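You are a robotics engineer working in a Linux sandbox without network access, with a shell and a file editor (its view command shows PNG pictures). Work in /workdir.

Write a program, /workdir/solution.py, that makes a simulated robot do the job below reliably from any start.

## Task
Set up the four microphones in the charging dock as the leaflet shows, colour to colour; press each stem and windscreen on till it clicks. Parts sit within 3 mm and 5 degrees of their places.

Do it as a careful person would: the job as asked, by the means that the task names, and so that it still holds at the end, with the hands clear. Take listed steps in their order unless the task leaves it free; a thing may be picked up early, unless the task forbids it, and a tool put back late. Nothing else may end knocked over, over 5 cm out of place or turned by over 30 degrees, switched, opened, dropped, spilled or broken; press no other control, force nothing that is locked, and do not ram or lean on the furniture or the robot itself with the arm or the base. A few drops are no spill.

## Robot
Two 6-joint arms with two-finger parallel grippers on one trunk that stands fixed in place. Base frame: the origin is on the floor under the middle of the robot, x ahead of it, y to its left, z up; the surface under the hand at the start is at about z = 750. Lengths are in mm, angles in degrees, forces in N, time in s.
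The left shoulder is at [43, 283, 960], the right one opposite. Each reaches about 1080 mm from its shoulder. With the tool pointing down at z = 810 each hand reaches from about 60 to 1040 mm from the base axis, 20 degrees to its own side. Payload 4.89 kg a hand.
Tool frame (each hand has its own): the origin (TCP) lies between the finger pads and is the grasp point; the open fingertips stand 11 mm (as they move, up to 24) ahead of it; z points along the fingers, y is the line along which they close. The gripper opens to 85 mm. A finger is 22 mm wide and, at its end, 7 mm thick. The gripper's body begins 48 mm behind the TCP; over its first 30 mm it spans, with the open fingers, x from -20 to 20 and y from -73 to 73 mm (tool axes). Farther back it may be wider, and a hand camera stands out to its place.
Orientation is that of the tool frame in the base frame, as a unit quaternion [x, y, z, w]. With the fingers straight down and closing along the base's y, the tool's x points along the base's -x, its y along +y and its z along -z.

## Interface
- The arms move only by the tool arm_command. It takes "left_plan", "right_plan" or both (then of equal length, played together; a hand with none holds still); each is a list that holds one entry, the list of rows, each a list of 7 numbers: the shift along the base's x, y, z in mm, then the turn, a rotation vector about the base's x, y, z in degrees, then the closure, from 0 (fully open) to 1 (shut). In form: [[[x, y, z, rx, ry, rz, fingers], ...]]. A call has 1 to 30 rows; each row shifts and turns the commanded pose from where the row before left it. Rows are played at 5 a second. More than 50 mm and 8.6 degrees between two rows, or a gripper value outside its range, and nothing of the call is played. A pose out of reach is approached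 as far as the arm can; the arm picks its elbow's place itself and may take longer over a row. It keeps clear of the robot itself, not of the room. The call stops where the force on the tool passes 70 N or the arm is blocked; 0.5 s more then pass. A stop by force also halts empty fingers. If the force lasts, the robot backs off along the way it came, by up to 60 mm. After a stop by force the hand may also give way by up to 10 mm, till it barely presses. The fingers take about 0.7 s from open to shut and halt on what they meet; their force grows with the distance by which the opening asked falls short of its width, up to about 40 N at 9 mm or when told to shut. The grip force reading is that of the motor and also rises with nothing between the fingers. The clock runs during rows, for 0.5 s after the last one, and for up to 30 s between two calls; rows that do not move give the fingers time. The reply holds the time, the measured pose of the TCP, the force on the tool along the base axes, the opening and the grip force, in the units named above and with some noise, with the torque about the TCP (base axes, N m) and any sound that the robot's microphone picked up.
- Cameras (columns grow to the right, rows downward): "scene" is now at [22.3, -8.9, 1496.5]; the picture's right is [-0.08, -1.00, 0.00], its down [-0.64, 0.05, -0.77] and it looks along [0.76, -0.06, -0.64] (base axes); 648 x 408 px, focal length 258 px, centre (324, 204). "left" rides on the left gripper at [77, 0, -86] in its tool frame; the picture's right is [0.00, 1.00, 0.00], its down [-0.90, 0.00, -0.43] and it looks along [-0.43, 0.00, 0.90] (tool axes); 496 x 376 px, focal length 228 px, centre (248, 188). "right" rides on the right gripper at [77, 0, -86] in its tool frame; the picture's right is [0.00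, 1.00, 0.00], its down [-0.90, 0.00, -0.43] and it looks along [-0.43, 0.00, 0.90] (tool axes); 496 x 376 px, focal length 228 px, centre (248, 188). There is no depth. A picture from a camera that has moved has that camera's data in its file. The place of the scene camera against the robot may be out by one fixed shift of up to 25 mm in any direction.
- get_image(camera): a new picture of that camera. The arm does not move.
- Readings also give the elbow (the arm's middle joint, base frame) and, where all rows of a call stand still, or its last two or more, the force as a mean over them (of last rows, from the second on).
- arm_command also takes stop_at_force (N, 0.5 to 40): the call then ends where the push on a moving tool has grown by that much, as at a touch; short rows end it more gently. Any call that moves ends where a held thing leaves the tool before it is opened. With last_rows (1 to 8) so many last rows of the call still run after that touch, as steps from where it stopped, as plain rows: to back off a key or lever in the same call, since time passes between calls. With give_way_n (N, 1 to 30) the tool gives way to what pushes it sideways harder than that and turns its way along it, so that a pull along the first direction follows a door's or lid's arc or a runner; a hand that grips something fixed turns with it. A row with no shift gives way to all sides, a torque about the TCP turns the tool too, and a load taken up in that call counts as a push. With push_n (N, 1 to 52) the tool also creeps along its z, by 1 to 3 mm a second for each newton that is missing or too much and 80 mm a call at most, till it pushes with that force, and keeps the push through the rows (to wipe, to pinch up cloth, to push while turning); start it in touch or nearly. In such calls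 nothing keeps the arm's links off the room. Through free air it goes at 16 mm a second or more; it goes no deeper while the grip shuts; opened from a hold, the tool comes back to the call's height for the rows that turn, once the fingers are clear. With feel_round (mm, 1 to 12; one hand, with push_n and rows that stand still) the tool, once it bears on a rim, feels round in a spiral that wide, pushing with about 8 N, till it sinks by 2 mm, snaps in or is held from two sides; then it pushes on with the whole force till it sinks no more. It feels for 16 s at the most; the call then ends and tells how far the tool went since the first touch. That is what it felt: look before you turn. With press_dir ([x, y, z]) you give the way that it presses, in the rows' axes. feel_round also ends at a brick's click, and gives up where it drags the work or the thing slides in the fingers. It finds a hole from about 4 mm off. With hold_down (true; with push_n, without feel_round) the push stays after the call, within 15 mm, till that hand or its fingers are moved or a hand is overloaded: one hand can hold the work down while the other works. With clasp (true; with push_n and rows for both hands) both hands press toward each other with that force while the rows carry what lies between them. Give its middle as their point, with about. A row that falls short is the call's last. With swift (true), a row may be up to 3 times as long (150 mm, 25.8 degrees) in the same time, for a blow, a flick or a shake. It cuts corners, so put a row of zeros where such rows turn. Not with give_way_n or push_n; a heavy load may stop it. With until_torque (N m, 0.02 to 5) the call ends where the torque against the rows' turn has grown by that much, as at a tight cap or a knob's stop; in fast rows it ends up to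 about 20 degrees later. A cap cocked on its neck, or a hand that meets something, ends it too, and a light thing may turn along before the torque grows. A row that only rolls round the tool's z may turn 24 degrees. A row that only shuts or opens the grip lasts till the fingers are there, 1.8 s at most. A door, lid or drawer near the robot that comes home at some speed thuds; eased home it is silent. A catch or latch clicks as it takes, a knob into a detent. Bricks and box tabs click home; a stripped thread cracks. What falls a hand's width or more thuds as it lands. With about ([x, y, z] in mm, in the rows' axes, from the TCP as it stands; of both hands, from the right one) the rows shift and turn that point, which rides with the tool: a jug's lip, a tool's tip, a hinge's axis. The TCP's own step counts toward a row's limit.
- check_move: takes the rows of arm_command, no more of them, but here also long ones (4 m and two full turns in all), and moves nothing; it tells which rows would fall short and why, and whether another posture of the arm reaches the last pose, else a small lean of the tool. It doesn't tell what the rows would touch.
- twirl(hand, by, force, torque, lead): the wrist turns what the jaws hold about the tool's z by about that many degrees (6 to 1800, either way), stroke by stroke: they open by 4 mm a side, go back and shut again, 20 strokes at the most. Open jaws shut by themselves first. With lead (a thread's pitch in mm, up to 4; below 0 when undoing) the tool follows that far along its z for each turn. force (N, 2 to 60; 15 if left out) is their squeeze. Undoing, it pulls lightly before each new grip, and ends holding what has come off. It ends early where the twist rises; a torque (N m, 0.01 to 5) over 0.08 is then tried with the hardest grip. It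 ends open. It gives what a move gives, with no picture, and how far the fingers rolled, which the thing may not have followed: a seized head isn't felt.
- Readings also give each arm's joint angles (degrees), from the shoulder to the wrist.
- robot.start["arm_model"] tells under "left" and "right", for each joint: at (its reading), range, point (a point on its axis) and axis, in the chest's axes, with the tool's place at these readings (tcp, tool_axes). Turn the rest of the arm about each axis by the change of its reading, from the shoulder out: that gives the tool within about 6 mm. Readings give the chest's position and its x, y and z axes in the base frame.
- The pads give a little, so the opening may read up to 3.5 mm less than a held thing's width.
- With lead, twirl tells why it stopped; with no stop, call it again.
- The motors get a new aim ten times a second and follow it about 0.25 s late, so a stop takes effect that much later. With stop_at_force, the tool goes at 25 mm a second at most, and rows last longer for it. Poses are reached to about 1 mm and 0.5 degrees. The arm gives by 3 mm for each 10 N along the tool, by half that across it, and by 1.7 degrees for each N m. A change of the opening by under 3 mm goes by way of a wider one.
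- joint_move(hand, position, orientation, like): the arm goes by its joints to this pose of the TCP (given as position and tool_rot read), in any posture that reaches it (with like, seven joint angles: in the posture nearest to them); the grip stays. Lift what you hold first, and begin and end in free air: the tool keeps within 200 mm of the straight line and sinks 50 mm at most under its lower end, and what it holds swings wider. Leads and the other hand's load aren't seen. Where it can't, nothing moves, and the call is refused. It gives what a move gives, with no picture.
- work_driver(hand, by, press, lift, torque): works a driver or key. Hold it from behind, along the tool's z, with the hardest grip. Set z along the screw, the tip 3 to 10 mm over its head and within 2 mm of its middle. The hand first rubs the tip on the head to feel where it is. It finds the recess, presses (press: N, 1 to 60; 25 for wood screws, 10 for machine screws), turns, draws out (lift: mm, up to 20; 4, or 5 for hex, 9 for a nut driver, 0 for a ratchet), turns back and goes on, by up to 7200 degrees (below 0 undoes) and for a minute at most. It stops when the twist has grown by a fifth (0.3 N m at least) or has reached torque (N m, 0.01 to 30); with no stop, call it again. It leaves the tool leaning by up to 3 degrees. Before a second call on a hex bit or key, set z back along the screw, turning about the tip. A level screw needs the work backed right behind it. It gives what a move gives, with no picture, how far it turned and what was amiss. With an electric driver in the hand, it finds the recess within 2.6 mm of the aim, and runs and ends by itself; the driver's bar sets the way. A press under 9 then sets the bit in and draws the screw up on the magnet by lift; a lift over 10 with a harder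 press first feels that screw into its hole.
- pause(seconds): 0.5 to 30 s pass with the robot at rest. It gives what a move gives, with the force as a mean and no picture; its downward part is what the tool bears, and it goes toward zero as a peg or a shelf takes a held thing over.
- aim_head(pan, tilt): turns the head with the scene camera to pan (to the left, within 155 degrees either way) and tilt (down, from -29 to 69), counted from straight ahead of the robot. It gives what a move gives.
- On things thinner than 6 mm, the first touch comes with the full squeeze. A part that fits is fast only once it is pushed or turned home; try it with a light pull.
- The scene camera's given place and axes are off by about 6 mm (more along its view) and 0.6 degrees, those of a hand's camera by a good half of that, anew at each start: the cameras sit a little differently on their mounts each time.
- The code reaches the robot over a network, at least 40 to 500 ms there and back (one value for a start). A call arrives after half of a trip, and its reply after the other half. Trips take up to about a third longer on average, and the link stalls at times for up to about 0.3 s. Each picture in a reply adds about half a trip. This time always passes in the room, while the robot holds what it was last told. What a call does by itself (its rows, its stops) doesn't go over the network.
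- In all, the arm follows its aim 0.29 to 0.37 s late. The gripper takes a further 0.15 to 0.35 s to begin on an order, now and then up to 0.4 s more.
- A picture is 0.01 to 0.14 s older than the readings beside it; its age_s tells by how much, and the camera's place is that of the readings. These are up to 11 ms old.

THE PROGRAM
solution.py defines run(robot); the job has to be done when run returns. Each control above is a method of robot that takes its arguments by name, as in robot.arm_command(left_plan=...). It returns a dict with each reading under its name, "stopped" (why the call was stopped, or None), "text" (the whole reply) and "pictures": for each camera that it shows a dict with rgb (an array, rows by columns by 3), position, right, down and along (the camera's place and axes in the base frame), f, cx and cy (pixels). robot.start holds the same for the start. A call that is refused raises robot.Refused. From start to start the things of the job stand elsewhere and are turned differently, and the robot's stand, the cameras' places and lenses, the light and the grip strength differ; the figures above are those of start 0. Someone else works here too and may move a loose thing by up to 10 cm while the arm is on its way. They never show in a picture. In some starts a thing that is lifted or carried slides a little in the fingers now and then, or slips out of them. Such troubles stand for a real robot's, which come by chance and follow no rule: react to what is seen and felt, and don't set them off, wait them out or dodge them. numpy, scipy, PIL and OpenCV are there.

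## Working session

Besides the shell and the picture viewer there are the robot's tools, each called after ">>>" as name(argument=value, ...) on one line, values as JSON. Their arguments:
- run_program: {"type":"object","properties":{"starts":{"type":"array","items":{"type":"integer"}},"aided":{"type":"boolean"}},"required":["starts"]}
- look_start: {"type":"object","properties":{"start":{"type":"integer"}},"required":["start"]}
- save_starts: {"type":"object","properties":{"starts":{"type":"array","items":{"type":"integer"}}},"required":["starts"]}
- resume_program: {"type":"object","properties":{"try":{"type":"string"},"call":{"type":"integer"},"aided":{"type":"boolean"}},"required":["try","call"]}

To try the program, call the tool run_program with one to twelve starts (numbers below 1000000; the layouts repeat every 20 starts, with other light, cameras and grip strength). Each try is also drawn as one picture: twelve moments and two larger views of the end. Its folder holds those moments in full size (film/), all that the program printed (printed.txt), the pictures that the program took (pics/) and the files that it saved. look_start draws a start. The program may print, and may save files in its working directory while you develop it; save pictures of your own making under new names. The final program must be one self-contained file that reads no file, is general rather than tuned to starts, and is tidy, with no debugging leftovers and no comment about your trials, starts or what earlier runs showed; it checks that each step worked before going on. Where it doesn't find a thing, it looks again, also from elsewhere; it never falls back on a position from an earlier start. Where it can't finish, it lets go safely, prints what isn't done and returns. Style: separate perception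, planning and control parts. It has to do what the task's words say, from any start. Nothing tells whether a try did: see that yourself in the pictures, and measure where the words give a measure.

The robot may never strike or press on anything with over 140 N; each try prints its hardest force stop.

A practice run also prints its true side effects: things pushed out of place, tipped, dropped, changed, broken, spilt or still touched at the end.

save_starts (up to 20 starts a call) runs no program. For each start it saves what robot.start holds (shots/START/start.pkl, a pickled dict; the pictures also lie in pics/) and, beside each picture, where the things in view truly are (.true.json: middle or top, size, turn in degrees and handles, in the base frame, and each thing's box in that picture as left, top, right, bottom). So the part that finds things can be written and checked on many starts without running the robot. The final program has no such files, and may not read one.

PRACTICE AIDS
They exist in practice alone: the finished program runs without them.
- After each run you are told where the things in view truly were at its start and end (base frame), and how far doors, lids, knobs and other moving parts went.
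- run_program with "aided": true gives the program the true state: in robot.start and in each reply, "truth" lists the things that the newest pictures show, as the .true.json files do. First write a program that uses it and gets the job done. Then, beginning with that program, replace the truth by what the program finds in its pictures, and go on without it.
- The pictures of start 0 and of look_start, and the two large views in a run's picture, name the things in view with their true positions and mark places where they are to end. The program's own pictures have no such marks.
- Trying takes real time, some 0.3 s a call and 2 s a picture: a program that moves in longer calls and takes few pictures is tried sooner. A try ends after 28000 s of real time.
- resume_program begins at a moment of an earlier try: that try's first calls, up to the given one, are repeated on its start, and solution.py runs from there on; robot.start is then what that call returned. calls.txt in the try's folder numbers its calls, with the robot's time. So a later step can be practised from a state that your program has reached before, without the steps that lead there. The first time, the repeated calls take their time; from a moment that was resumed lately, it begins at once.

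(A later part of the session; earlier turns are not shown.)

```bash
cd /workdir && cat src/2_search.py
```

```text
def footprint(view, patch, z):
    """Middle, long side, short side and long side's yaw of a patch that lies on the level z."""
    middle, (a, b), angle = cv2.minAreaRect(view.on_level(patch, z)[:, :2].astype(np.float32))
    return np.array(middle), max(a, b), min(a, b), angle if a > b else angle + 90


def find_dock(view):
    """The dock, known by four labels of different colours in an even row."""
    z = TABLE_Z + DOCK_HEIGHT
    labels = {}
    for colour in COLOURS:
        shapes = [footprint(view, patch, z) for patch in patches(view.mask(colour))]
        labels[colour] = [middle for middle, long, short, _ in shapes if 38 < long < 60 and 7 < short < 23]
    best = None
    for middles in itertools.product(*labels.values()):
        middles = np.array(middles)
        order = np.argsort(-middles[:, 1])
        across = unit(middles[order[0]] - middles[order[-1]])
        expected = middles.mean(0) + np.outer(bay_offset(np.arange(4)), across)
        if np.abs(middles[order] - expected).max() > 10:
            continue
        pose = pose_of([*middles.mean(0), z], np.degrees(np.arctan2(-across[0], across[1])))
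        colours = [COLOURS[index] for index in order]
        dock = Thing("dock", None, pose @ pose_of((-LABEL_X, 0, 0)), dock_pieces(colours))
        result = fit(dock, [view], doubt=(30, 30, 15, 0.1, 0.1, 10), reaches=WIDE)
        if result.good(0.5) and (best is None or result.support > best[0]):
            best = result.support, dock.at(result.pose), colours
    return best and best[1:]


def find_leaflet(views, dock):
    """The middle of the leaflet's lower edge: the long, straight line behind the dock."""
    poses = np.array([dock.pose @ pose_of((x, 0, -DOCK_HEIGHT), yaw)
                      for x in np.arange(158, 250, 1.5) for yaw in np.arange(-12, 12.1, 0.5)])
    lines = apply_all(poses, box([0], np.linspace(-190, 190, 40), [0]))
    merits = np.zeros(len(poses))
    for view in views:
        pixels = view.project(lines)
        along = unit(pixels[:, -1] - pixels[:, 0]) @ (1, 1j)
        merits -= (view.sample(view.field("any", 1.5), pixels) * along[:, None].conj() ** 2).real.sum(1)
    return poses[merits.argmax()] @ pose_of(pitch=LEAFLET_LEAN)


def turns(yaws, pitches, rolls):
    return Rotation.from_euler("ZYX", box(yaws, pitches, rolls), degrees=True).as_matrix()


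# The attitudes in which a coloured part is tried, and the points of it that may be amid a patch.
ATTITUDES = {"base": turns(np.arange(0, 360, 12), np.arange(-90, 91, 22.5), np.arange(0, 360, 30)),
             "stem": turns(np.arange(0, 360, 4), np.arange(0, 181, 3), [0]),
             "windscreen": turns(np.arange(0, 360, 20), np.arange(0, 181, 15), [0])}
ANCHORS = {"base": [(0, 0, 34), (0, 25, 33), (0, -25, 33)],
           "stem": [(0, 0, 30), (0, 0, 146)], "windscreen": [(0, 0, 20)]}
CONVINCING = {"base": 0.7, "battery": 0.72, "stem": 0.7, "windscreen": 0.85}
# Straight edges of a battery, each along the y of its frame: under the band, and down a side.
BATTERY_EDGES = (pose_of((-6.2, 0, 30)), pose_of((6.2, 17.55, 20), roll=90))


def colour_spots(views, colour, known, table):
    """Points at which two or more views show a patch of this colour that no known thing explains."""
    centres, depths = [], []
    for view in views:
        shapes = patches(view.mask(colour) & ~view.cover(known, colour, 2), 8)
        hulls = [cv2.convexHull(shape.astype(np.int32)) for shape in shapes]
        filled = cv2.drawContours(np.zeros(view.size[::-1], np.uint8), hulls, -1, 1, cv2.FILLED)
        centres.append([(shape.min(0) + shape.max(0)) / 2 for shape in shapes])
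        depths.append((distance_transform_edt(filled) - 1.0).clip(-1, None) * view.open_to_view)
    spots = []
    for index, view in enumerate(views):
        for centre in centres[index]:
            ray = view.on_level(centre, table + np.arange(2.0, 250.0)[:, None])
            votes = np.array([other.sample(depth, other.project(ray)) for other, depth in zip(views, depths)])
            votes[index] = 0
            best = gaussian_filter1d((np.sign(votes) * np.sqrt(np.abs(votes))).sum(0), 2).argmax()
            if votes[:, best].max() > 0 and all(np.linalg.norm(spot - ray[best]) > 8 for spot in spots):
                spots.append(ray[best])
    return np.reshape(spots, (-1, 3))


def colour_guesses(kind, spots):
    """Poses that put a coloured piece of a part on one of the spots."""
    attitudes = ATTITUDES[kind]
    return np.reshape([poses_of(spot - attitudes @ anchor, attitudes)
                       for spot in spots for anchor in ANCHORS[kind]], (-1, 4, 4))


def battery_guesses(view, levels):
    """Poses that put a level edge of a battery on a line in the picture, and its foot on a level."""
    grey = np.clip(255 * (view.cues["light"].clip(0) / 255) ** 0.7, 0, 255).astype(np.uint8)
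    lines = cv2.createLineSegmentDetector(scale=1.0).detect(grey)[0]
    lines = np.zeros((0, 2, 2)) if lines is None else lines.reshape(-1, 2, 2)
    lines = lines[view.sample(view.open_to_view, lines.mean(1))]
    corners = battery_pieces(None)[0].corners
    guesses = []
    for edge, pitch, level in itertools.product(BATTERY_EDGES, range(0, 360, 18), levels):
        attitude = pose_of(pitch=pitch) @ inverse(edge)
        ends = view.on_level(lines, level - apply(attitude, corners)[:, 2].min())
        along = ends[:, 1] - ends[:, 0]
        fitting = np.abs(np.linalg.norm(along, axis=1) - 34) < 8
        for half_turn in (0, 180):
            yaws = np.degrees(np.arctan2(-along[fitting, 0], along[fitting, 1])) + half_turn
            guesses.append(poses_of(ends[fitting].mean(1), turns(yaws, [0], [0])) @ attitude)
    return np.concatenate(guesses)


def label_contrasts(views, poses):
    """For many poses of a battery: how many times lighter its label looks than its band."""
    total, weight = np.zeros(len(poses)), np.full(len(poses), 1e-6)
    for view, side in itertools.product(views, (-1, 1)):
        points = apply_all(poses, box([6.2 * side], np.linspace(-13, 13, 5), (35, 26, 14)))
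        pixels = view.project(points)
        greys = np.log(view.sample(view.cues["light"], pixels).clip(0) + 3).reshape(-1, 5, 3)
        contrast = np.sort(greys[..., 1:].max(2) - greys[..., 0], axis=1)[:, 1].clip(-1, 1.2)
        facing = (unit(view.pose[:3, 3] - points[:, 6]) * side * poses[:, :3, 0]).sum(1)
        share = (facing - 0.2).clip(0) * view.sample(view.open_to_view, pixels).all(1)
        total, weight = total + share * contrast, weight + share
    return np.exp(total / np.maximum(weight, 0.15))


COMPASS = disc(0, 0, 0, 1, 12)[:, :2]


def rough_merits(views, thing, poses, blur):
    """For many poses at once: how much of the outline runs along edges, whatever may hide it."""
    merits = np.zeros(len(poses))
    for piece in thing.pieces:
        if piece.cue is None or piece.radius < 9:
            continue
        corners = apply_all(poses, piece.corners[::3 if len(piece.corners) > 8 else 1])
        for view in views:
            pixels = view.project(corners)
            ring = np.take_along_axis(pixels, (pixels @ COMPASS.T).argmax(1)[..., None], axis=1)
            sides = np.roll(ring, -1, axis=1) - ring
            normals = sides[..., 1] - 1j * sides[..., 0]
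            if piece.cue == "any":
                normals = normals ** 2 / (np.abs(normals) + 1e-9)
            found = np.mean([view.sample(view.field(piece.cue, blur), ring + share * sides)
                             for share in (0.15, 0.5, 0.85)], axis=0)
            merit = (found * normals.conj()).real.sum(1) * view.local(corners[:, 0])[:, 2] / view.focal
            if piece.facing is not None:
                merit *= (unit(view.pose[:3, 3] - corners[:, 0]) * (poses[:, :3, :3] @ piece.facing)).sum(1) > 0.1
            merits += merit
    return merits


def best_few(thing, poses, merits, count, apart=10.0):
    """The poses of most merit, no two of them alike."""
    marks = [(0, 0, 0), (0, 0, HEIGHTS[thing.kind])] + [(40, 0, 0)] * (thing.kind == "base")
    order = np.argsort(-merits)[:3000]
    placed = apply_all(poses[order], np.array(marks, float))
    chosen = []
    while len(order) and len(chosen) < count:
        chosen.append(order[0])
        unlike = np.linalg.norm(placed - placed[0], axis=2).max(1) > apart
        order, placed = order[unlike], placed[unlike]
    return poses[chosen]


def climb(views, thing, poses, count):
    """Pick the likeliest of the guessed poses and nudge them uphill."""
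    blurs = (1.5, 1.5, 1.0) if thing.kind == "battery" else (3.0, 2.0, 1.5)
    merits = np.concatenate([rough_merits(views, thing, poses[first:first + 4000], blurs[0])
                             for first in range(0, len(poses), 4000)])
    poses = best_few(thing, poses, merits, 5 * count)
    middle = pose_of((0, 0, HEIGHTS[thing.kind] / 2))
    random = np.random.default_rng(0)
    for blur, size in zip(blurs, (2.5, 1.6, 1.0)):
        steps = size * random.normal(size=(60, 6)) * np.linspace(0, 1.3, 60)[:, None]
        nudges = poses_of(steps[:, :3], Rotation.from_rotvec(steps[:, 3:] / max(30, middle[2, 3])).as_matrix())
        trials = poses[:, None] @ middle @ nudges @ inverse(middle)
        merits = rough_merits(views, thing, trials.reshape(-1, 4, 4), blur).reshape(len(poses), -1)
        poses = trials[np.arange(len(poses)), merits.argmax(1)]
    merits = merits.max(1)
    if thing.kind == "battery":
        merits *= label_contrasts(views, poses) > 1.6
    return best_few(thing, poses[merits > 0], merits[merits > 0], count)


def lowest_point(thing):
    feet = [piece.corners for piece in thing.pieces if piece.facing is None] + [np.zeros((1, 3))]
    return apply(thing.pose, np.vstack(feet))[:, 2].min()


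def at_rest(thing, levels, up):
    """The pose nearest to a thing's in which this axis of it points up and its foot is on a level."""
    turn = Rotation.align_vectors([UP], [thing.pose[:3, :3] @ up])[0].as_rotvec()
    about = pose_of(thing.middle)
    pose = about @ twist_of((0, 0, 0), turn) @ inverse(about) @ thing.pose
    gaps = np.array(levels) - lowest_point(thing.at(pose))
    gap = gaps[np.abs(gaps).argmin()]
    return raised(pose, gap) if abs(gap) < 7 else None


def settle(thing, views, others, levels):
    """Fit a guess freely; prefer a pose at rest, and most of all an upright one, if it does as well."""
    free = fit(thing, views, others, (10, 10, 10, 20, 20, 20), (5, 4, 2.5, 2, 2), pose_of(thing.middle))
    best, most = free, free.support
    up = free.pose[2, :3]
    if thing.kind in ROUND:
        nearest = unit(up * (1, 1, 0) if abs(up[2]) < 0.7 else up * (0, 0, 1))
    else:
        nearest = unit(up * (np.abs(up) == np.abs(up).max()))
    upright = nearest[2] > 0.5
    options = [(nearest, 0.15 if upright else 0.1)] + [(UP, 0.15)] * (thing.kind == "windscreen" and not upright)
    for axis, bonus in options if free.support > 0.3 else ():
        pose = at_rest(thing.at(free.pose), levels, axis)
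        if pose is not None:
            result = fit(thing.at(pose), views, others, (5, 5, 0.3, 0.1, 0.1, 10))
            if result.support + bonus > most:
                best, most = result, result.support + bonus
    return Fit(best.pose, most, best.count)


def overlap(a, b):
    """Whether one thing reaches well into another."""
    axis = np.outer(np.linspace(3, HEIGHTS[a.kind] - 3, 9), UP)
    points = np.column_stack([apply(inverse(b.pose) @ a.pose, axis), np.ones(len(axis))])
    return any(piece.planes is not None and (points @ piece.planes.T).max(1).min() < -1 for piece in b.pieces)


def guesses_for(thing, views, known, levels, allowed):
    """Poses worth trying for a part: on or just over the table, and away from the known parts."""
    if thing.kind == "battery":
        poses = np.concatenate([battery_guesses(view, [*levels, levels[0] + 44]) for view in views])
        poses = poses[label_contrasts(views, poses) > 1.4]
    else:
        spots = colour_spots(views, thing.colour, known, levels[0])
        poses = colour_guesses(thing.kind, spots[allowed(spots)])
    ends = apply_all(poses, np.outer([0, 0.5, 1], HEIGHTS[thing.kind] * UP))
    lowest = ends[..., 2].min(1) - levels[0]
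    poses, middles = (array[(lowest > -8) & (lowest < 65) & allowed(ends[:, 1])] for array in (poses, ends[:, 1]))
    for other in known:
        if other.kind == thing.kind:
            poses, middles = (array[np.linalg.norm(middles - other.middle, axis=1) > 12] for array in (poses, middles))
    return poses


def search(kind, colour, views, known, table, allowed):
    """The parts of one kind and colour that the views show besides the known things, the surest first."""
    thing = Thing(kind, colour, np.eye(4))
    levels = table + np.array([0.0, TRAY_HEIGHT + (2 if kind == "stem" else 0)])
    poses = guesses_for(thing, views, known, levels, allowed)
    if len(poses) == 0:
        return []
    poses = climb(views, thing, poses, 24 if kind == "battery" else 5)
    results = [settle(thing.at(pose), views, known, levels) for pose in poses]
    found = []
    for result in sorted(results, key=lambda result: (0.45 - result.support) * result.count):
        part = Thing(kind, colour, result.pose)
        if (result.good(CONVINCING[kind]) and allowed(part.middle)
                and not any(overlap(part, other) for other in known + found)
                and (kind != "battery" or label_contrasts(views, part.pose[None])[0] > 1.6)):
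            found.append(part)
    return found


STEADY = (3, 3, 0.3, 0.2, 0.2, 3)       # the doubt about a part that has not been disturbed,
ASKEW = (8, 8, 3, 4, 4, 8)              # about one that may have been,
SEATED = (2, 2, 3, 0.3, 0.3, 3)         # about one that may be in its seat,
HELD = (0.6, 1, 1.5, 0.5, 1, 0.3)       # and about each guess at one between the pads
SWINGS = {"base": (0, -3, 3, -6, 6), "battery": (0, -3, 3, -6, 6),
          "stem": (0, -2, 2, -4, 4), "windscreen": (0,)}
SEARCH_RADIUS = 270.0


def find_again(part, view, others):
    """A part that is most likely where it was last seen, but may have been nudged."""
    first = fit(part, [view], others, STEADY)
    if first.support > 0.75:
        return first
    second = fit(part, [view], others, ASKEW, WIDE)
    return second if second.support > first.support + 0.15 else first


def find_held(part, view, others):
    """A part between the fingers; it may have slid down, or swung about the line of the grip."""
    pads = pose_of(apply(view.tool, (0, 0, 12)), yaw_of(view.tool @ pose_of(yaw=90)) - 90)
    best, most = None, -np.inf
    for drop, swing in itertools.product(range(-4, 25, 4), SWINGS[part.kind]):
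        guess = pads @ pose_of((0, 0, -drop), pitch=swing) @ inverse(pads) @ part.pose
        result = fit(part.at(guess), [view], others, HELD, frame=pads)
        merit = result.count * (result.support - 0.5) - 5 * (drop != 0) - 1.5 * abs(swing)
        if merit > most and result.good(0.35):
            best, most = result, merit
    return best


def review(scene, views):
    """Check the known things against the views, and forget the parts that are gone."""
    result = fit(scene.dock, views, scene.parts, STEADY)
    if result.count > 400 and result.support < 0.4:
        found = next(filter(None, map(find_dock, views)), None)
        if found:
            scene.move_dock(fit(found[0], views, doubt=(10, 10, 0.5, 0.1, 0.1, 5)).pose)
    for part in list(scene.parts):
        result = fit(part, views, scene.solids, STEADY)
        if result.count > 150 and result.support < (0.3 if part.done else 0.55):
            scene.parts.remove(part)
        elif not part.done and result.good(0.75) and distance(result.pose, part.pose) > 2:
            part.pose = result.pose


def discover(scene, views, target):
    """Look for the missing parts in their seats, and then round the target."""
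    def allowed(points):
        return scene.on_table(points) & (np.linalg.norm(points[..., :2] - target[:2], axis=-1) < SEARCH_RADIUS)

    for kind, colour in itertools.product(KINDS, COLOURS):
        if scene.due(kind, colour) and (kind, None if kind == "battery" else colour) in scene.missing():
            part = Thing(kind, None if kind == "battery" else colour, scene.seat(kind, colour))
            result = fit(part, views, scene.parts, SEATED, WIDE)
            if result.good(0.75) and result.count > 100:
                scene.parts.append(part.at(result.pose))
    for kind, colour in dict.fromkeys(scene.missing()):
        found = search(kind, colour, views, [scene.dock, *scene.parts], scene.table, allowed)
        scene.parts += found[:scene.missing().count((kind, colour))]
```

```bash
cd /workdir && cat src/3_planning.py
```

```text
# ============================================================== planning
#
# The arm and what it holds are covered with balls, the room with rounded
# boxes.  A pose will do if the arm reaches it and the balls stay clear.

UPPER_ARM, FOREARM, WRIST_LINK, WRIST_TO_TCP = 425.0, 392.0, 100.0, 242.0
WRIST_OFFSET, UPPER_ARM_OFFSET, FOREARM_OFFSET = 134.0, 138.0, 7.0
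REACH_RESERVE = 10.0
ROLL_LIMIT = 168.0
ROW_SHIFT, ROW_TURN = 40.0, 7.5
WIDE_GAP = 40.0         # wider gaps are not told apart
SAG = 18.0              # room that is kept under a load, which may slide in the fingers


class Arm:
    """The kinematics of one arm, elbow up."""

    def __init__(self, hand, start):
        self.side = 1.0 if hand == "left" else -1.0
        self.foot = np.add(start["arm_model"][hand]["point"][0], start["chest position"])

    def solve(self, tools):
        """For each tool pose: the reach left over, and balls (middles, radii) on the links."""
        forward = tools[:, :3, 2]
        wrist = tools[:, :3, 3] - WRIST_TO_TCP * forward
        flat = wrist[:, :2] - self.foot[:2]
        span = np.maximum(np.linalg.norm(flat, axis=1), WRIST_OFFSET + 1)
        heading = np.arctan2(flat[:, 1], flat[:, 0]) + self.side * np.arcsin(WRIST_OFFSET / span)
        ahead = np.column_stack([np.cos(heading), np.sin(heading), np.zeros(len(tools))])
        leftward = np.cross(UP, ahead)
        inward = -self.side * leftward
        link = np.cross(forward, leftward)
        bent = (np.linalg.norm(link, axis=1) > 0.4) & (forward[:, 2] < -0.2)
        link = unit(link)
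        knuckle = wrist - WRIST_LINK * link
        out, up = ((knuckle - self.foot) * ahead).sum(1), knuckle[:, 2] - self.foot[2]
        chord = np.hypot(out, up)
        cosine = (chord ** 2 + UPPER_ARM ** 2 - FOREARM ** 2) / (2 * chord * UPPER_ARM)
        rise = np.arctan2(up, out) + np.arccos(cosine.clip(-1, 1))
        elbow = self.foot + UPPER_ARM * (np.cos(rise)[:, None] * ahead + np.sin(rise)[:, None] * UP)
        roll = np.degrees(np.arccos((-(tools[:, :3, 0] * link).sum(1)).clip(-1, 1)))
        spare = np.where(bent & (roll < ROLL_LIMIT) & (out > 250), UPPER_ARM + FOREARM - chord, -np.inf)
        forearm_end = knuckle + (FOREARM_OFFSET - WRIST_OFFSET) * inward
        links = [(self.foot + UPPER_ARM_OFFSET * inward, elbow + UPPER_ARM_OFFSET * inward, 50, 12),
                 (elbow + UPPER_ARM_OFFSET * inward, elbow, 62, 4),
                 (elbow + FOREARM_OFFSET * inward, forearm_end, 44, 12),
                 (forearm_end - 20 * inward, knuckle, 46, 5),
                 (knuckle - 20 * link, wrist, 46, 4),
                 (wrist - 20 * forward, wrist + 140 * forward, 42, 9)]
        middles = np.concatenate([np.linspace(a, b, count, axis=1) for a, b, _, count in links], axis=1)
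        return spare, middles, np.concatenate([np.full(count, radius) for _, _, radius, count in links])

    def coordinates(self, tool):
        """Position, yaw, pitch and roll of a tool pose; the yaw is cut where the wrist's range ends."""
        angles = Rotation.from_matrix((tool @ FINGERS_DOWN)[:3, :3]).as_euler("ZYX", degrees=True)
        flat = tool[:2, 3] - self.foot[:2]
        heading = np.degrees(np.arctan2(flat[1], flat[0])) + 9 * self.side
        angles[0] = (angles[0] - heading + 180) % 360 + heading - 180
        return np.concatenate([tool[:3, 3], angles])


def tools_at(coordinates):
    turns = Rotation.from_euler("ZYX", coordinates[:, 3:], degrees=True).as_matrix()
    return poses_of(coordinates[:, :3], turns) @ FINGERS_DOWN


def gripper_balls(opening):
    """Rows of x, y, z, radius in the tool frame."""
    half, tip = opening / 2, fingertip(opening)
    balls = [(82, 0, -97, 23), (52, 0, -100, 14), (0, 0, -70, 24)]
    for side in (-1, 1):
        balls += [(x, side * (half + y), tip - 1, 1) for x in (-10, 10) for y in (1, 6)]
        balls += [(x, side * (half + 3.5), tip - back, 3.5) for x in (-7.5, 0, 7.5) for back in (3.5, 10)]
        balls += [(x, side * (half + 5.5), tip - 19, 6) for x in (-5, 5)]
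        balls += [(x, side * (half + 7.5), tip - 30, 8) for x in (-4, 4)]
        balls += [(0, side * (half + 13), tip - 46, 15), (0, side * (28 + 0.7 * half), -52, 18),
                  (0, side * 26, -70, 24), (0, side * (46 + 0.25 * half), -72, 19)]
    return np.array(balls, float)


def balls_along(points, radius):
    return np.column_stack([points, np.full(len(points), radius)])


PART_BALLS = {
    "base": balls_along(box(np.linspace(-36, 36, 5), (-17, 0, 17), (8, 26)), 9),
    "battery": balls_along(box([0], (-12, 0, 12), (6, 20, 34)), 7.5),
    "stem": balls_along(box([0], [0], np.linspace(7, 170, 14)), 8),
    "windscreen": balls_along(box([0], [0], (13, 27)), 14.5)}

# Middle, half sizes and rounding of a box round each part.
PART_BOXES = {"base": ((0, 0, 17), (44, 25, 17), 0), "battery": ((0, 0, 20), (7, 18, 20), 0),
              "stem": ((0, 0, 88.5), (0, 0, 81), 7.5), "windscreen": ((0, 0, 20), (1, 1, 7), 13)}


def obstacle(pose, middle, half, rounding=0.0):
    return pose @ pose_of(middle), np.array(half, float), rounding


def obstacle_of(part):
    return obstacle(part.pose, *PART_BOXES[part.kind])


def box_gaps(boxes, middles, radii):
    """For each ball the gap to the nearest of the boxes, up to WIDE_GAP."""
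    gaps = np.full(len(middles), WIDE_GAP)
    lowest = middles[:, 2] - radii - WIDE_GAP
    for pose, half, rounding in boxes:
        near = np.flatnonzero(lowest < pose[2, 3] + np.abs(pose[2, :3]) @ half + rounding)
        over = np.abs((middles[near] - pose[:3, 3]) @ pose[:3, :3]) - half
        outside = np.sqrt((over.clip(0) ** 2).sum(1)) + over.max(1, initial=-np.inf).clip(None, 0)
        gaps[near] = np.minimum(gaps[near], outside - rounding - radii[near])
    return gaps


class Checker:
    """Tells how clear of the obstacles one arm is, with a given opening and load."""

    def __init__(self, arm, obstacles, opening, load=None):
        self.arm, self.obstacles = arm, obstacles
        self.balls = gripper_balls(opening)
        self.sags = np.zeros(len(self.balls))
        if load is not None:
            kind, in_hand = load
            carried = balls_along(apply(in_hand, PART_BALLS[kind][:, :3]), PART_BALLS[kind][0, 3])
            self.balls = np.vstack([self.balls, carried, carried])
            self.sags = np.concatenate([self.sags, np.repeat([0, SAG], len(carried))])

    def gaps(self, tools):
        """The least gap at each tool pose; -inf where it is out of reach."""
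        tools = np.asarray(tools)
        spare, links, radii = self.arm.solve(tools)
        reached = spare >= REACH_RESERVE
        result = np.full(len(tools), -np.inf)
        if reached.any():
            on_tool = apply_all(tools[reached], self.balls[:, :3]) - np.outer(self.sags, UP)
            middles = np.concatenate([links[reached], on_tool], axis=1)
            radii = np.tile(np.concatenate([radii, self.balls[:, 3]]), len(middles))
            gaps = box_gaps(self.obstacles, middles.reshape(-1, 3), radii)
            result[reached] = gaps.reshape(len(middles), -1).min(1)
        return result


def travel(a, b):
    """The length of a move between two sets of coordinates, with turns counted in."""
    return max(np.linalg.norm(b[:3] - a[:3]), ROW_SHIFT / ROW_TURN * np.linalg.norm(b[3:] - a[3:]))


def detours(start, goal, start_axis, goal_axis):
    """Ways between two sets of coordinates, each as the list of its corners."""
    def moved(corner, shift):
        return corner + np.concatenate([shift, np.zeros(3)])

    ways = [[start, goal]]
    for level in max(start[2], goal[2]) + np.array([0, 30, 70, 120, 180]):
        rise, over, fall = (moved(corner, (level - corner[2]) * UP)
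                            for corner in (start, (start + goal) / 2, goal))
        ways.append([start, rise, fall, goal])
        for shift in itertools.product((-260, -170, -100, -50, 0, 60), (-130, -60, 0, 60, 130), [0]):
            ways += [[start, rise, moved(over, shift), fall, goal], [start, moved(over, shift), goal]]
        for back in (50, 100, 180):
            leave, enter = moved(rise, (-back, 0, 0)), moved(fall, (-back, 0, 0))
            ways += [[start, rise, leave, enter, fall, goal], [start, leave, enter, goal],
                     [start, rise, enter, goal], [start, leave, fall, goal]]
    for out, back in itertools.product((0, 60, 130), (0, 60, 130)):
        leave, enter = moved(start, -out * start_axis), moved(goal, -back * goal_axis)
        ways.append([start, leave, enter, goal])
        for shift in itertools.product((-220, -110, 0), [0], (50, 120)):
            ways.append([start, leave, moved((leave + enter) / 2, shift), enter, goal])
    return [[start] + [b for a, b in zip(way, way[1:]) if travel(a, b) > 0.01] for way in ways]


def route(checker, start, goal):
    """The tool poses, one for each row, of a short, low and roomy way; None if there is no clear one."""
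    at_start, at_goal = checker.gaps([start, goal])
    if at_goal < 0:
        return None
    ends = [checker.arm.coordinates(pose) for pose in (start, goal)]
    if travel(*ends) < 1:
        return [goal]
    legs = {}

    def leg(a, b):
        key = (*a.round(1), *b.round(1))
        if key not in legs:
            points = np.linspace(a, b, int(travel(a, b) / 8) + 2)
            gaps = checker.gaps(tools_at(points))
            needed = np.full(len(points), 3.0)
            for end, gap in zip(ends, (at_start, at_goal)):
                needed = np.minimum(needed, gap - 1 + 0.05 * np.linalg.norm(points - end, axis=1))
            if not np.isfinite(at_start):           # the start itself may lie at the end of the reach
                needed = np.where(np.linalg.norm(points - ends[0], axis=1) < 30, -np.inf, 3.0)
            toll = (14 / gaps.clip(3)) ** 3 + (points[:, 2] - max(start[2, 3], goal[2, 3])).clip(0) / 100
            cost = travel(a, b) * (1 + toll.mean()) + 25 if (gaps >= needed).all() else np.inf
            legs[key] = cost, points, gaps
        return legs[key]

    def length(corners):
        return sum(travel(a, b) + 25 for a, b in zip(corners, corners[1:]))

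    best, least = None, np.inf
    for way in sorted(detours(*ends, start[:3, 2], goal[:3, 2]), key=length):
        cost = length(way)
        for a, b in zip(way, way[1:]):
            if cost < least:
                cost += leg(a, b)[0] - length([a, b])
        if cost < least:
            best, least = way, cost
    return best and schedule([leg(a, b)[1:] for a, b in zip(best, best[1:])])


def schedule(legs):
    """Rows along the legs (points, gaps): slow at corners and where there is little room."""
    points = np.vstack([legs[0][0][:1]] + [leg_points[1:] for leg_points, _ in legs])
    speeds = [8.0]
    for _, gaps in legs:
        speeds += [*np.clip(1.5 * gaps[1:-1], 6, ROW_SHIFT), 8.0]
    tools = tools_at(points)
    turns = Rotation.from_matrix(tools[1:, :3, :3] @ tools[:-1, :3, :3].transpose(0, 2, 1)).magnitude()
    steps = np.maximum(np.linalg.norm(np.diff(points[:, :3], axis=0), axis=1),
                       ROW_SHIFT / ROW_TURN * np.degrees(turns))
    along = np.concatenate([[0], np.cumsum(steps)])
    speeds = np.sqrt((np.square(speeds) + 30 * np.abs(along[:, None] - along)).min(1))
    times = np.concatenate([[0], np.cumsum(2 * steps / (speeds[1:] + speeds[:-1]))])
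    ticks = np.linspace(0, times[-1], int(times[-1]) + 2)[1:]
    return list(tools_at(np.column_stack([np.interp(ticks, times, column) for column in points.T])))


CARRIERS = {"battery": "base", "stem": "base", "windscreen": "stem"}
# The trays, as ranges of x, y and z about the row of bases or of stems that stands on each.
TRAY_BOXES = {"base": [((-150, 150), (-54, 54), (0, 20))],
              "stem": [((-145, 145), (-15, 109), (0, 20)),          # the plate,
                       ((-145, 145), (-17, 17), (20, 36)),          # the rail for the stems,
                       ((-145, 145), (65, 109), (20, 28)),          # the block for the batteries,
                       *[((x - 5, x + 5), (36, 46), (20, 34)) for x in TRAY_PLACES]]}   # the pegs


class Scene:
    """What is known of the table: the dock, the parts, and what stands round them."""

    def __init__(self):
        self.dock, self.colours = None, ()
        self.leaflet = None     # the middle of its lower edge; z runs up its face
        self.parts, self.trays = [], []
        self.surveyed = False

    @property
    def table(self):
        return TABLE_Z if self.dock is None else self.dock.pose[2, 3] - DOCK_HEIGHT

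    @property
    def solids(self):
        """The things that may hide a part."""
        return self.parts + self.trays

    def part(self, kind, colour):
        return next((part for part in self.parts if (part.kind, part.colour) == (kind, colour)), None)

    def done(self, kind, colour):
        part = self.part(kind, colour)
        return part is not None and part.done

    def loose(self, kind, colour):
        """The parts that would do for a seat, the nearest to the robot first; batteries have no colour."""
        parts = [part for part in self.parts if part.kind == kind and part.colour in (colour, None) and not part.done]
        return sorted(parts, key=lambda part: part.pose[0, 3])

    def missing(self):
        """Kind and colour of the parts whose place is not known."""
        wanted = [(kind, colour) for kind in ("base", "stem", "windscreen") for colour in COLOURS
                  if self.part(kind, colour) is None]
        return wanted + [("battery", None)] * (len(COLOURS) - sum(part.kind == "battery" for part in self.parts))

    def due(self, kind, colour):
        """Whether a seat is there and still empty."""
        return not self.done(kind, colour) and (kind == "base" or self.done(CARRIERS[kind], colour))

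    def carrier(self, kind, colour):
        """The thing that a part goes in or on."""
        return self.dock if kind == "base" else self.part(CARRIERS[kind], colour)

    def seat(self, kind, colour):
        """The pose in which a part belongs, on what is already there."""
        offset = {"base": (0, bay_offset(self.colours.index(colour)), -BAY_DEPTH),
                  "battery": (SLOT_X, 0, BASE_HEIGHT - SLOT_DEPTH),
                  "stem": (SOCKET_X, 0, BASE_HEIGHT - PLUG_LENGTH), "windscreen": (0, 0, COLLAR_TOP)}[kind]
        return self.carrier(kind, colour).pose @ pose_of(offset)

    def off_seat(self, part, colour):
        """How far a part is from its seat: sideways, upward and in angle."""
        seat = self.seat(part.kind, colour)
        shift = part.middle - part.at(seat).middle
        turned = tilt_of(inverse(seat) @ part.pose) if part.kind in ROUND else min(
            angle_between(seat @ pose_of(yaw=spin), part.pose) for spin in HANDLING[part.kind].spins)
        return np.linalg.norm(shift[:2]), shift[2], turned

    def seated(self, part, colour):
        sideways, upward, turned = self.off_seat(part, colour)
        return sideways < 3 and abs(upward) < 4 and turned < 5

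    def record(self, part, colour):
        """Note that a part is home; only a base has play in its seat."""
        seat = self.seat(part.kind, colour)
        part.pose = raised(part.pose, seat[2, 3] - part.pose[2, 3]) if part.kind == "base" else seat
        part.colour, part.done = colour, True

    def move_dock(self, pose):
        motion = pose @ inverse(self.dock.pose)
        for thing in [self.dock] + [part for part in self.parts if part.done]:
            thing.pose = motion @ thing.pose

    def on_table(self, points):
        """Whether a part may be at these points: near the dock and not a picture on the leaflet."""
        sheet = apply(inverse(self.leaflet), points)
        printed = (sheet[..., 0] > -12) & (np.abs(sheet[..., 1]) < 245)
        return ~printed & (np.linalg.norm(points[..., :2] - self.dock.pose[:2, 3], axis=-1) < 620)

    def place_trays(self):
        """Work out the trays from the rows of parts that stand on them."""
        for kind, boxes in TRAY_BOXES.items():
            feet = [part.pose[:2, 3] for part in self.parts if part.kind == kind and tilt_of(part.pose) < 12
                    and abs(part.pose[2, 3] - self.table - TRAY_HEIGHT) < 6]
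            row = row_of(feet)
            if row is not None:
                tray = pose_of([*row[0], self.table], row[1])
                others = [part.pose[:3, 3] for part in self.parts if part.kind == "windscreen"]
                if others and np.median(apply(inverse(tray), others)[:, 1]) < 0:
                    tray = tray @ pose_of(yaw=180)
                self.trays.append(Thing("tray", None, tray, [Piece(box(*ranges), None) for ranges in boxes]))

    def obstacles(self, without=()):
        ground = pose_of((0, 0, self.table))
        boxes = [obstacle(ground, (1300, 0, -50), (950, 1200, 50)),
                 obstacle(ground, (260, 0, 0), (50, 1000, 185), 15)]         # the backs of chairs
        if not self.surveyed:
            boxes.append(obstacle(ground, (900, 0, 0), (330, 1000, 205)))
        if self.dock is not None:
            boxes += [obstacle(self.dock.pose, (-5.5, 0, -11), (62, 148, 11)),
                      obstacle(self.leaflet, (0, 0, 150), (0, 220, 152), 8)]
        boxes += [obstacle(tray.pose, piece.middle, np.ptp(piece.corners, axis=0) / 2)
                  for tray in self.trays for piece in tray.pieces]
        return boxes + [obstacle_of(part) for part in self.parts if part not in without]


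def row_of(spots):
    """Middle and yaw of the row of four places on which most of the spots lie, or None."""
    best, most = None, 1.5
    for a, b in itertools.combinations(sorted(spots, key=tuple), 2):
        along = unit(b - a)
        for place in TRAY_PLACES:
            middle = a - place * along
            row = middle + np.outer(TRAY_PLACES, along)
            misses = np.linalg.norm(row[:, None] - np.array(spots), axis=2).min(1)
            merit = (1 - (misses / 8) ** 2).clip(0).sum()
            if merit > most:
                best, most = (middle, np.degrees(np.arctan2(along[1], along[0]))), merit
    return best


@dataclass(frozen=True)
class Hold:
    """One way to pinch a part."""
    height: float       # on the part's axis, where the pads bear
    beyond: tuple       # how far the fingertips may reach past that, the best first
    width: float
    opening: float      # of the fingers on their way to the part and back
    yaws: tuple = (0,)
    cost: float = 0.0


@dataclass(frozen=True)
class Handling:
    """How one kind of part is held and put in."""
    holds: tuple
    spins: tuple        # turns about its axis that leave it the same
    depth: float        # how far it goes into its seat
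    clicks: bool = False


ANY_SPIN = tuple(range(-180, 180, 15))
HANDLING = {
    "base": Handling((Hold(25, (9, 5), 50, 62, (0, 180)),), (0,), BAY_DEPTH),
    "battery": Handling((Hold(34, (5.5, 2, -2.5), 36, 45), Hold(34, (5.5, 2), 14, 25, (90,), 0.8),
                         Hold(27, (0, -2.5), 36, 45, cost=1.0)), (0, 180), SLOT_DEPTH),
    "stem": Handling((Hold(165, (10, 4, -3), 11.2, 30), Hold(112, (8, 2, -3), 7.4, 28, cost=1.0),
                      Hold(75, (8, 2, -3), 7.4, 28, cost=1.5)), ANY_SPIN, PLUG_LENGTH, True),
    "windscreen": Handling((Hold(19, (11, 7, 4), 28, 40),), ANY_SPIN, STEM_LENGTH - COLLAR_TOP, True)}
APPROACH = 42.0         # over the grip, while the part is looked at
LIFT = 52.0             # how far a part is raised before it is carried
HOVER = 26.0            # over the rim of the seat, while the last picture is taken


@dataclass
class Grip:
    hold: Hold
    pose: np.ndarray    # of the tool, in the frame of the part
    short: float        # how far over its seat the part is let go, to slide home
    cost: float


def grips_on(kind):
    """All the grips on one kind of part, the most natural first."""
    grips = []
    for hold in HANDLING[kind].holds:
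        tip = fingertip(hold.width)
        for (rank, beyond), yaw, lean in itertools.product(enumerate(hold.beyond), hold.yaws, range(-60, 76, 5)):
            pose = tool_pose((0, 0, hold.height), yaw, lean) @ pose_of((0, 0, beyond - tip))
            corner = apply(pose, [(-11, 0, tip), (11, 0, tip)])[:, 2].min()
            short = max(0.0, SLOT_DEPTH + 2 - corner) if kind == "battery" else 0.0
            cost = hold.cost + 0.7 * rank + 0.08 * abs(lean) + 0.02 * max(0, -lean) + 0.15 * short
            grips.append(Grip(hold, pose, short, cost))
    return sorted(grips, key=lambda grip: grip.cost)


GRIPS = {kind: grips_on(kind) for kind in KINDS}


@dataclass
class Transfer:
    """How one hand takes a part to a goal."""
    hand: str
    grip: Grip
    pick: np.ndarray    # the tool's pose in the frame of the part
    spin: np.ndarray    # the part's pose in the frame of the goal
    merit: float


def ease(checker, tools, height):
    """How well the arm gets down to each tool pose from this height; -inf if not at all."""
    gaps = checker.gaps(tools)
    merits = np.full(len(tools), -np.inf)
    free = np.flatnonzero(gaps >= 0.5)
    if len(free):
        column = np.concatenate([raised(tools[free], z) for z in np.linspace(0, height, 6)[1:]])
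        above = checker.gaps(column).reshape(-1, len(free))
        least = np.minimum(gaps[free], above.min(0))
        spare = checker.arm.solve(column)[0].reshape(-1, len(free)).min(0)
        turned = np.abs([checker.arm.coordinates(tool)[3] for tool in tools[free]])
        merit = (0.8 * least.clip(0, 2.5) + 0.1 * least.clip(0, 5) + 0.05 * above[-1].clip(0, 20)
                 + 0.04 * spare.clip(0, 25) - 0.004 * turned)
        merits[free] = np.where(least >= 0.5, merit, -np.inf)
    return merits


BEST_EASE = 4.5


def plan_transfer(scene, arms, part, goal, depth, hands=HANDS):
    """The best way for one hand to pick a part up and bring it down at the goal, or None."""
    spins = np.array([pose_of(yaw=spin) for spin in HANDLING[part.kind].spins])
    others = scene.obstacles(without=[part])
    best = None
    for grip in GRIPS[part.kind]:
        if best is not None and 2 * BEST_EASE - grip.cost <= best.merit:
            break
        for hand in hands:
            arm, opening = arms[hand], grip.hold.opening
            at_pick = part.pose @ spins @ grip.pose
            picks = ease(Checker(arm, others + [obstacle_of(part)], opening), at_pick, LIFT)
            if not np.isfinite(picks.max()):
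                continue
            short = min(grip.short, depth)
            at_goal = raised(goal @ spins @ grip.pose, short)
            places = ease(Checker(arm, others + [obstacle_of(part.at(raised(goal, short)))], opening),
                          at_goal, max(APPROACH, depth + HOVER - short))
            merit = picks.max() + places.max() - grip.cost
            if not np.isfinite(merit) or (best is not None and merit <= best.merit + 0.02):
                continue
            pick, place = picks.argmax(), places.argmax()
            in_part = spins[pick] @ grip.pose
            loaded = Checker(arm, others, grip.hold.width, (part.kind, inverse(in_part)))
            if route(loaded, raised(at_pick[pick], LIFT), raised(at_goal[place], depth + HOVER - short)):
                best = Transfer(hand, grip, in_part, spins[place] @ inverse(spins[pick]), merit)
    return best


def free_spots(scene, part):
    """Places on the table in front of the dock where a part can stand with room round it."""
    boxes = scene.obstacles(without=[part])[2:]
    spots = [shifted(scene.dock.pose, (x, 0, -DOCK_HEIGHT)) for x in (-200, -270)]
    spots = [shifted(spot, (0, y - spot[1, 3], 0)) for spot in spots for y in (0, 90, -90, 180, -180)]
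    return [spot for spot in spots if box_gaps(boxes, spot[None, :3, 3], np.array([55.0]))[0] > 20]


def plan_relay(scene, arms, part, seat):
    """A place to stand a part on, and the way there, from which it can then go to its seat; or None."""
    if part.kind == "stem":
        return None
    for spot, yaw in itertools.product(free_spots(scene, part)[:3], (0, 90, -90)):
        goal = spot @ pose_of(yaw=yaw)
        first = plan_transfer(scene, arms, part, goal, 0)
        if first is None:
            return None
        pose, part.pose = part.pose, goal
        second = plan_transfer(scene, arms, part, seat, HANDLING[part.kind].depth)
        part.pose = pose
        if second is not None:
            return goal, first
    return None


def viewpoint(checker, camera, target, yaw, lean, ranges):
    """A tool pose that shows the target just above the fingers, or None."""
    sight = unit(np.array([0.0, -0.15, 1.0]))
    tools = []
    for extra, reach in itertools.product((0, 10, 20, 30), ranges):
        tool = tool_pose((0, 0, 0), yaw, lean + extra)
        tools.append(shifted(tool, target - apply(tool @ camera.mount, reach * sight)))
    return next((tool for tool, gap in zip(tools, checker.gaps(tools)) if gap > 15), None)
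```

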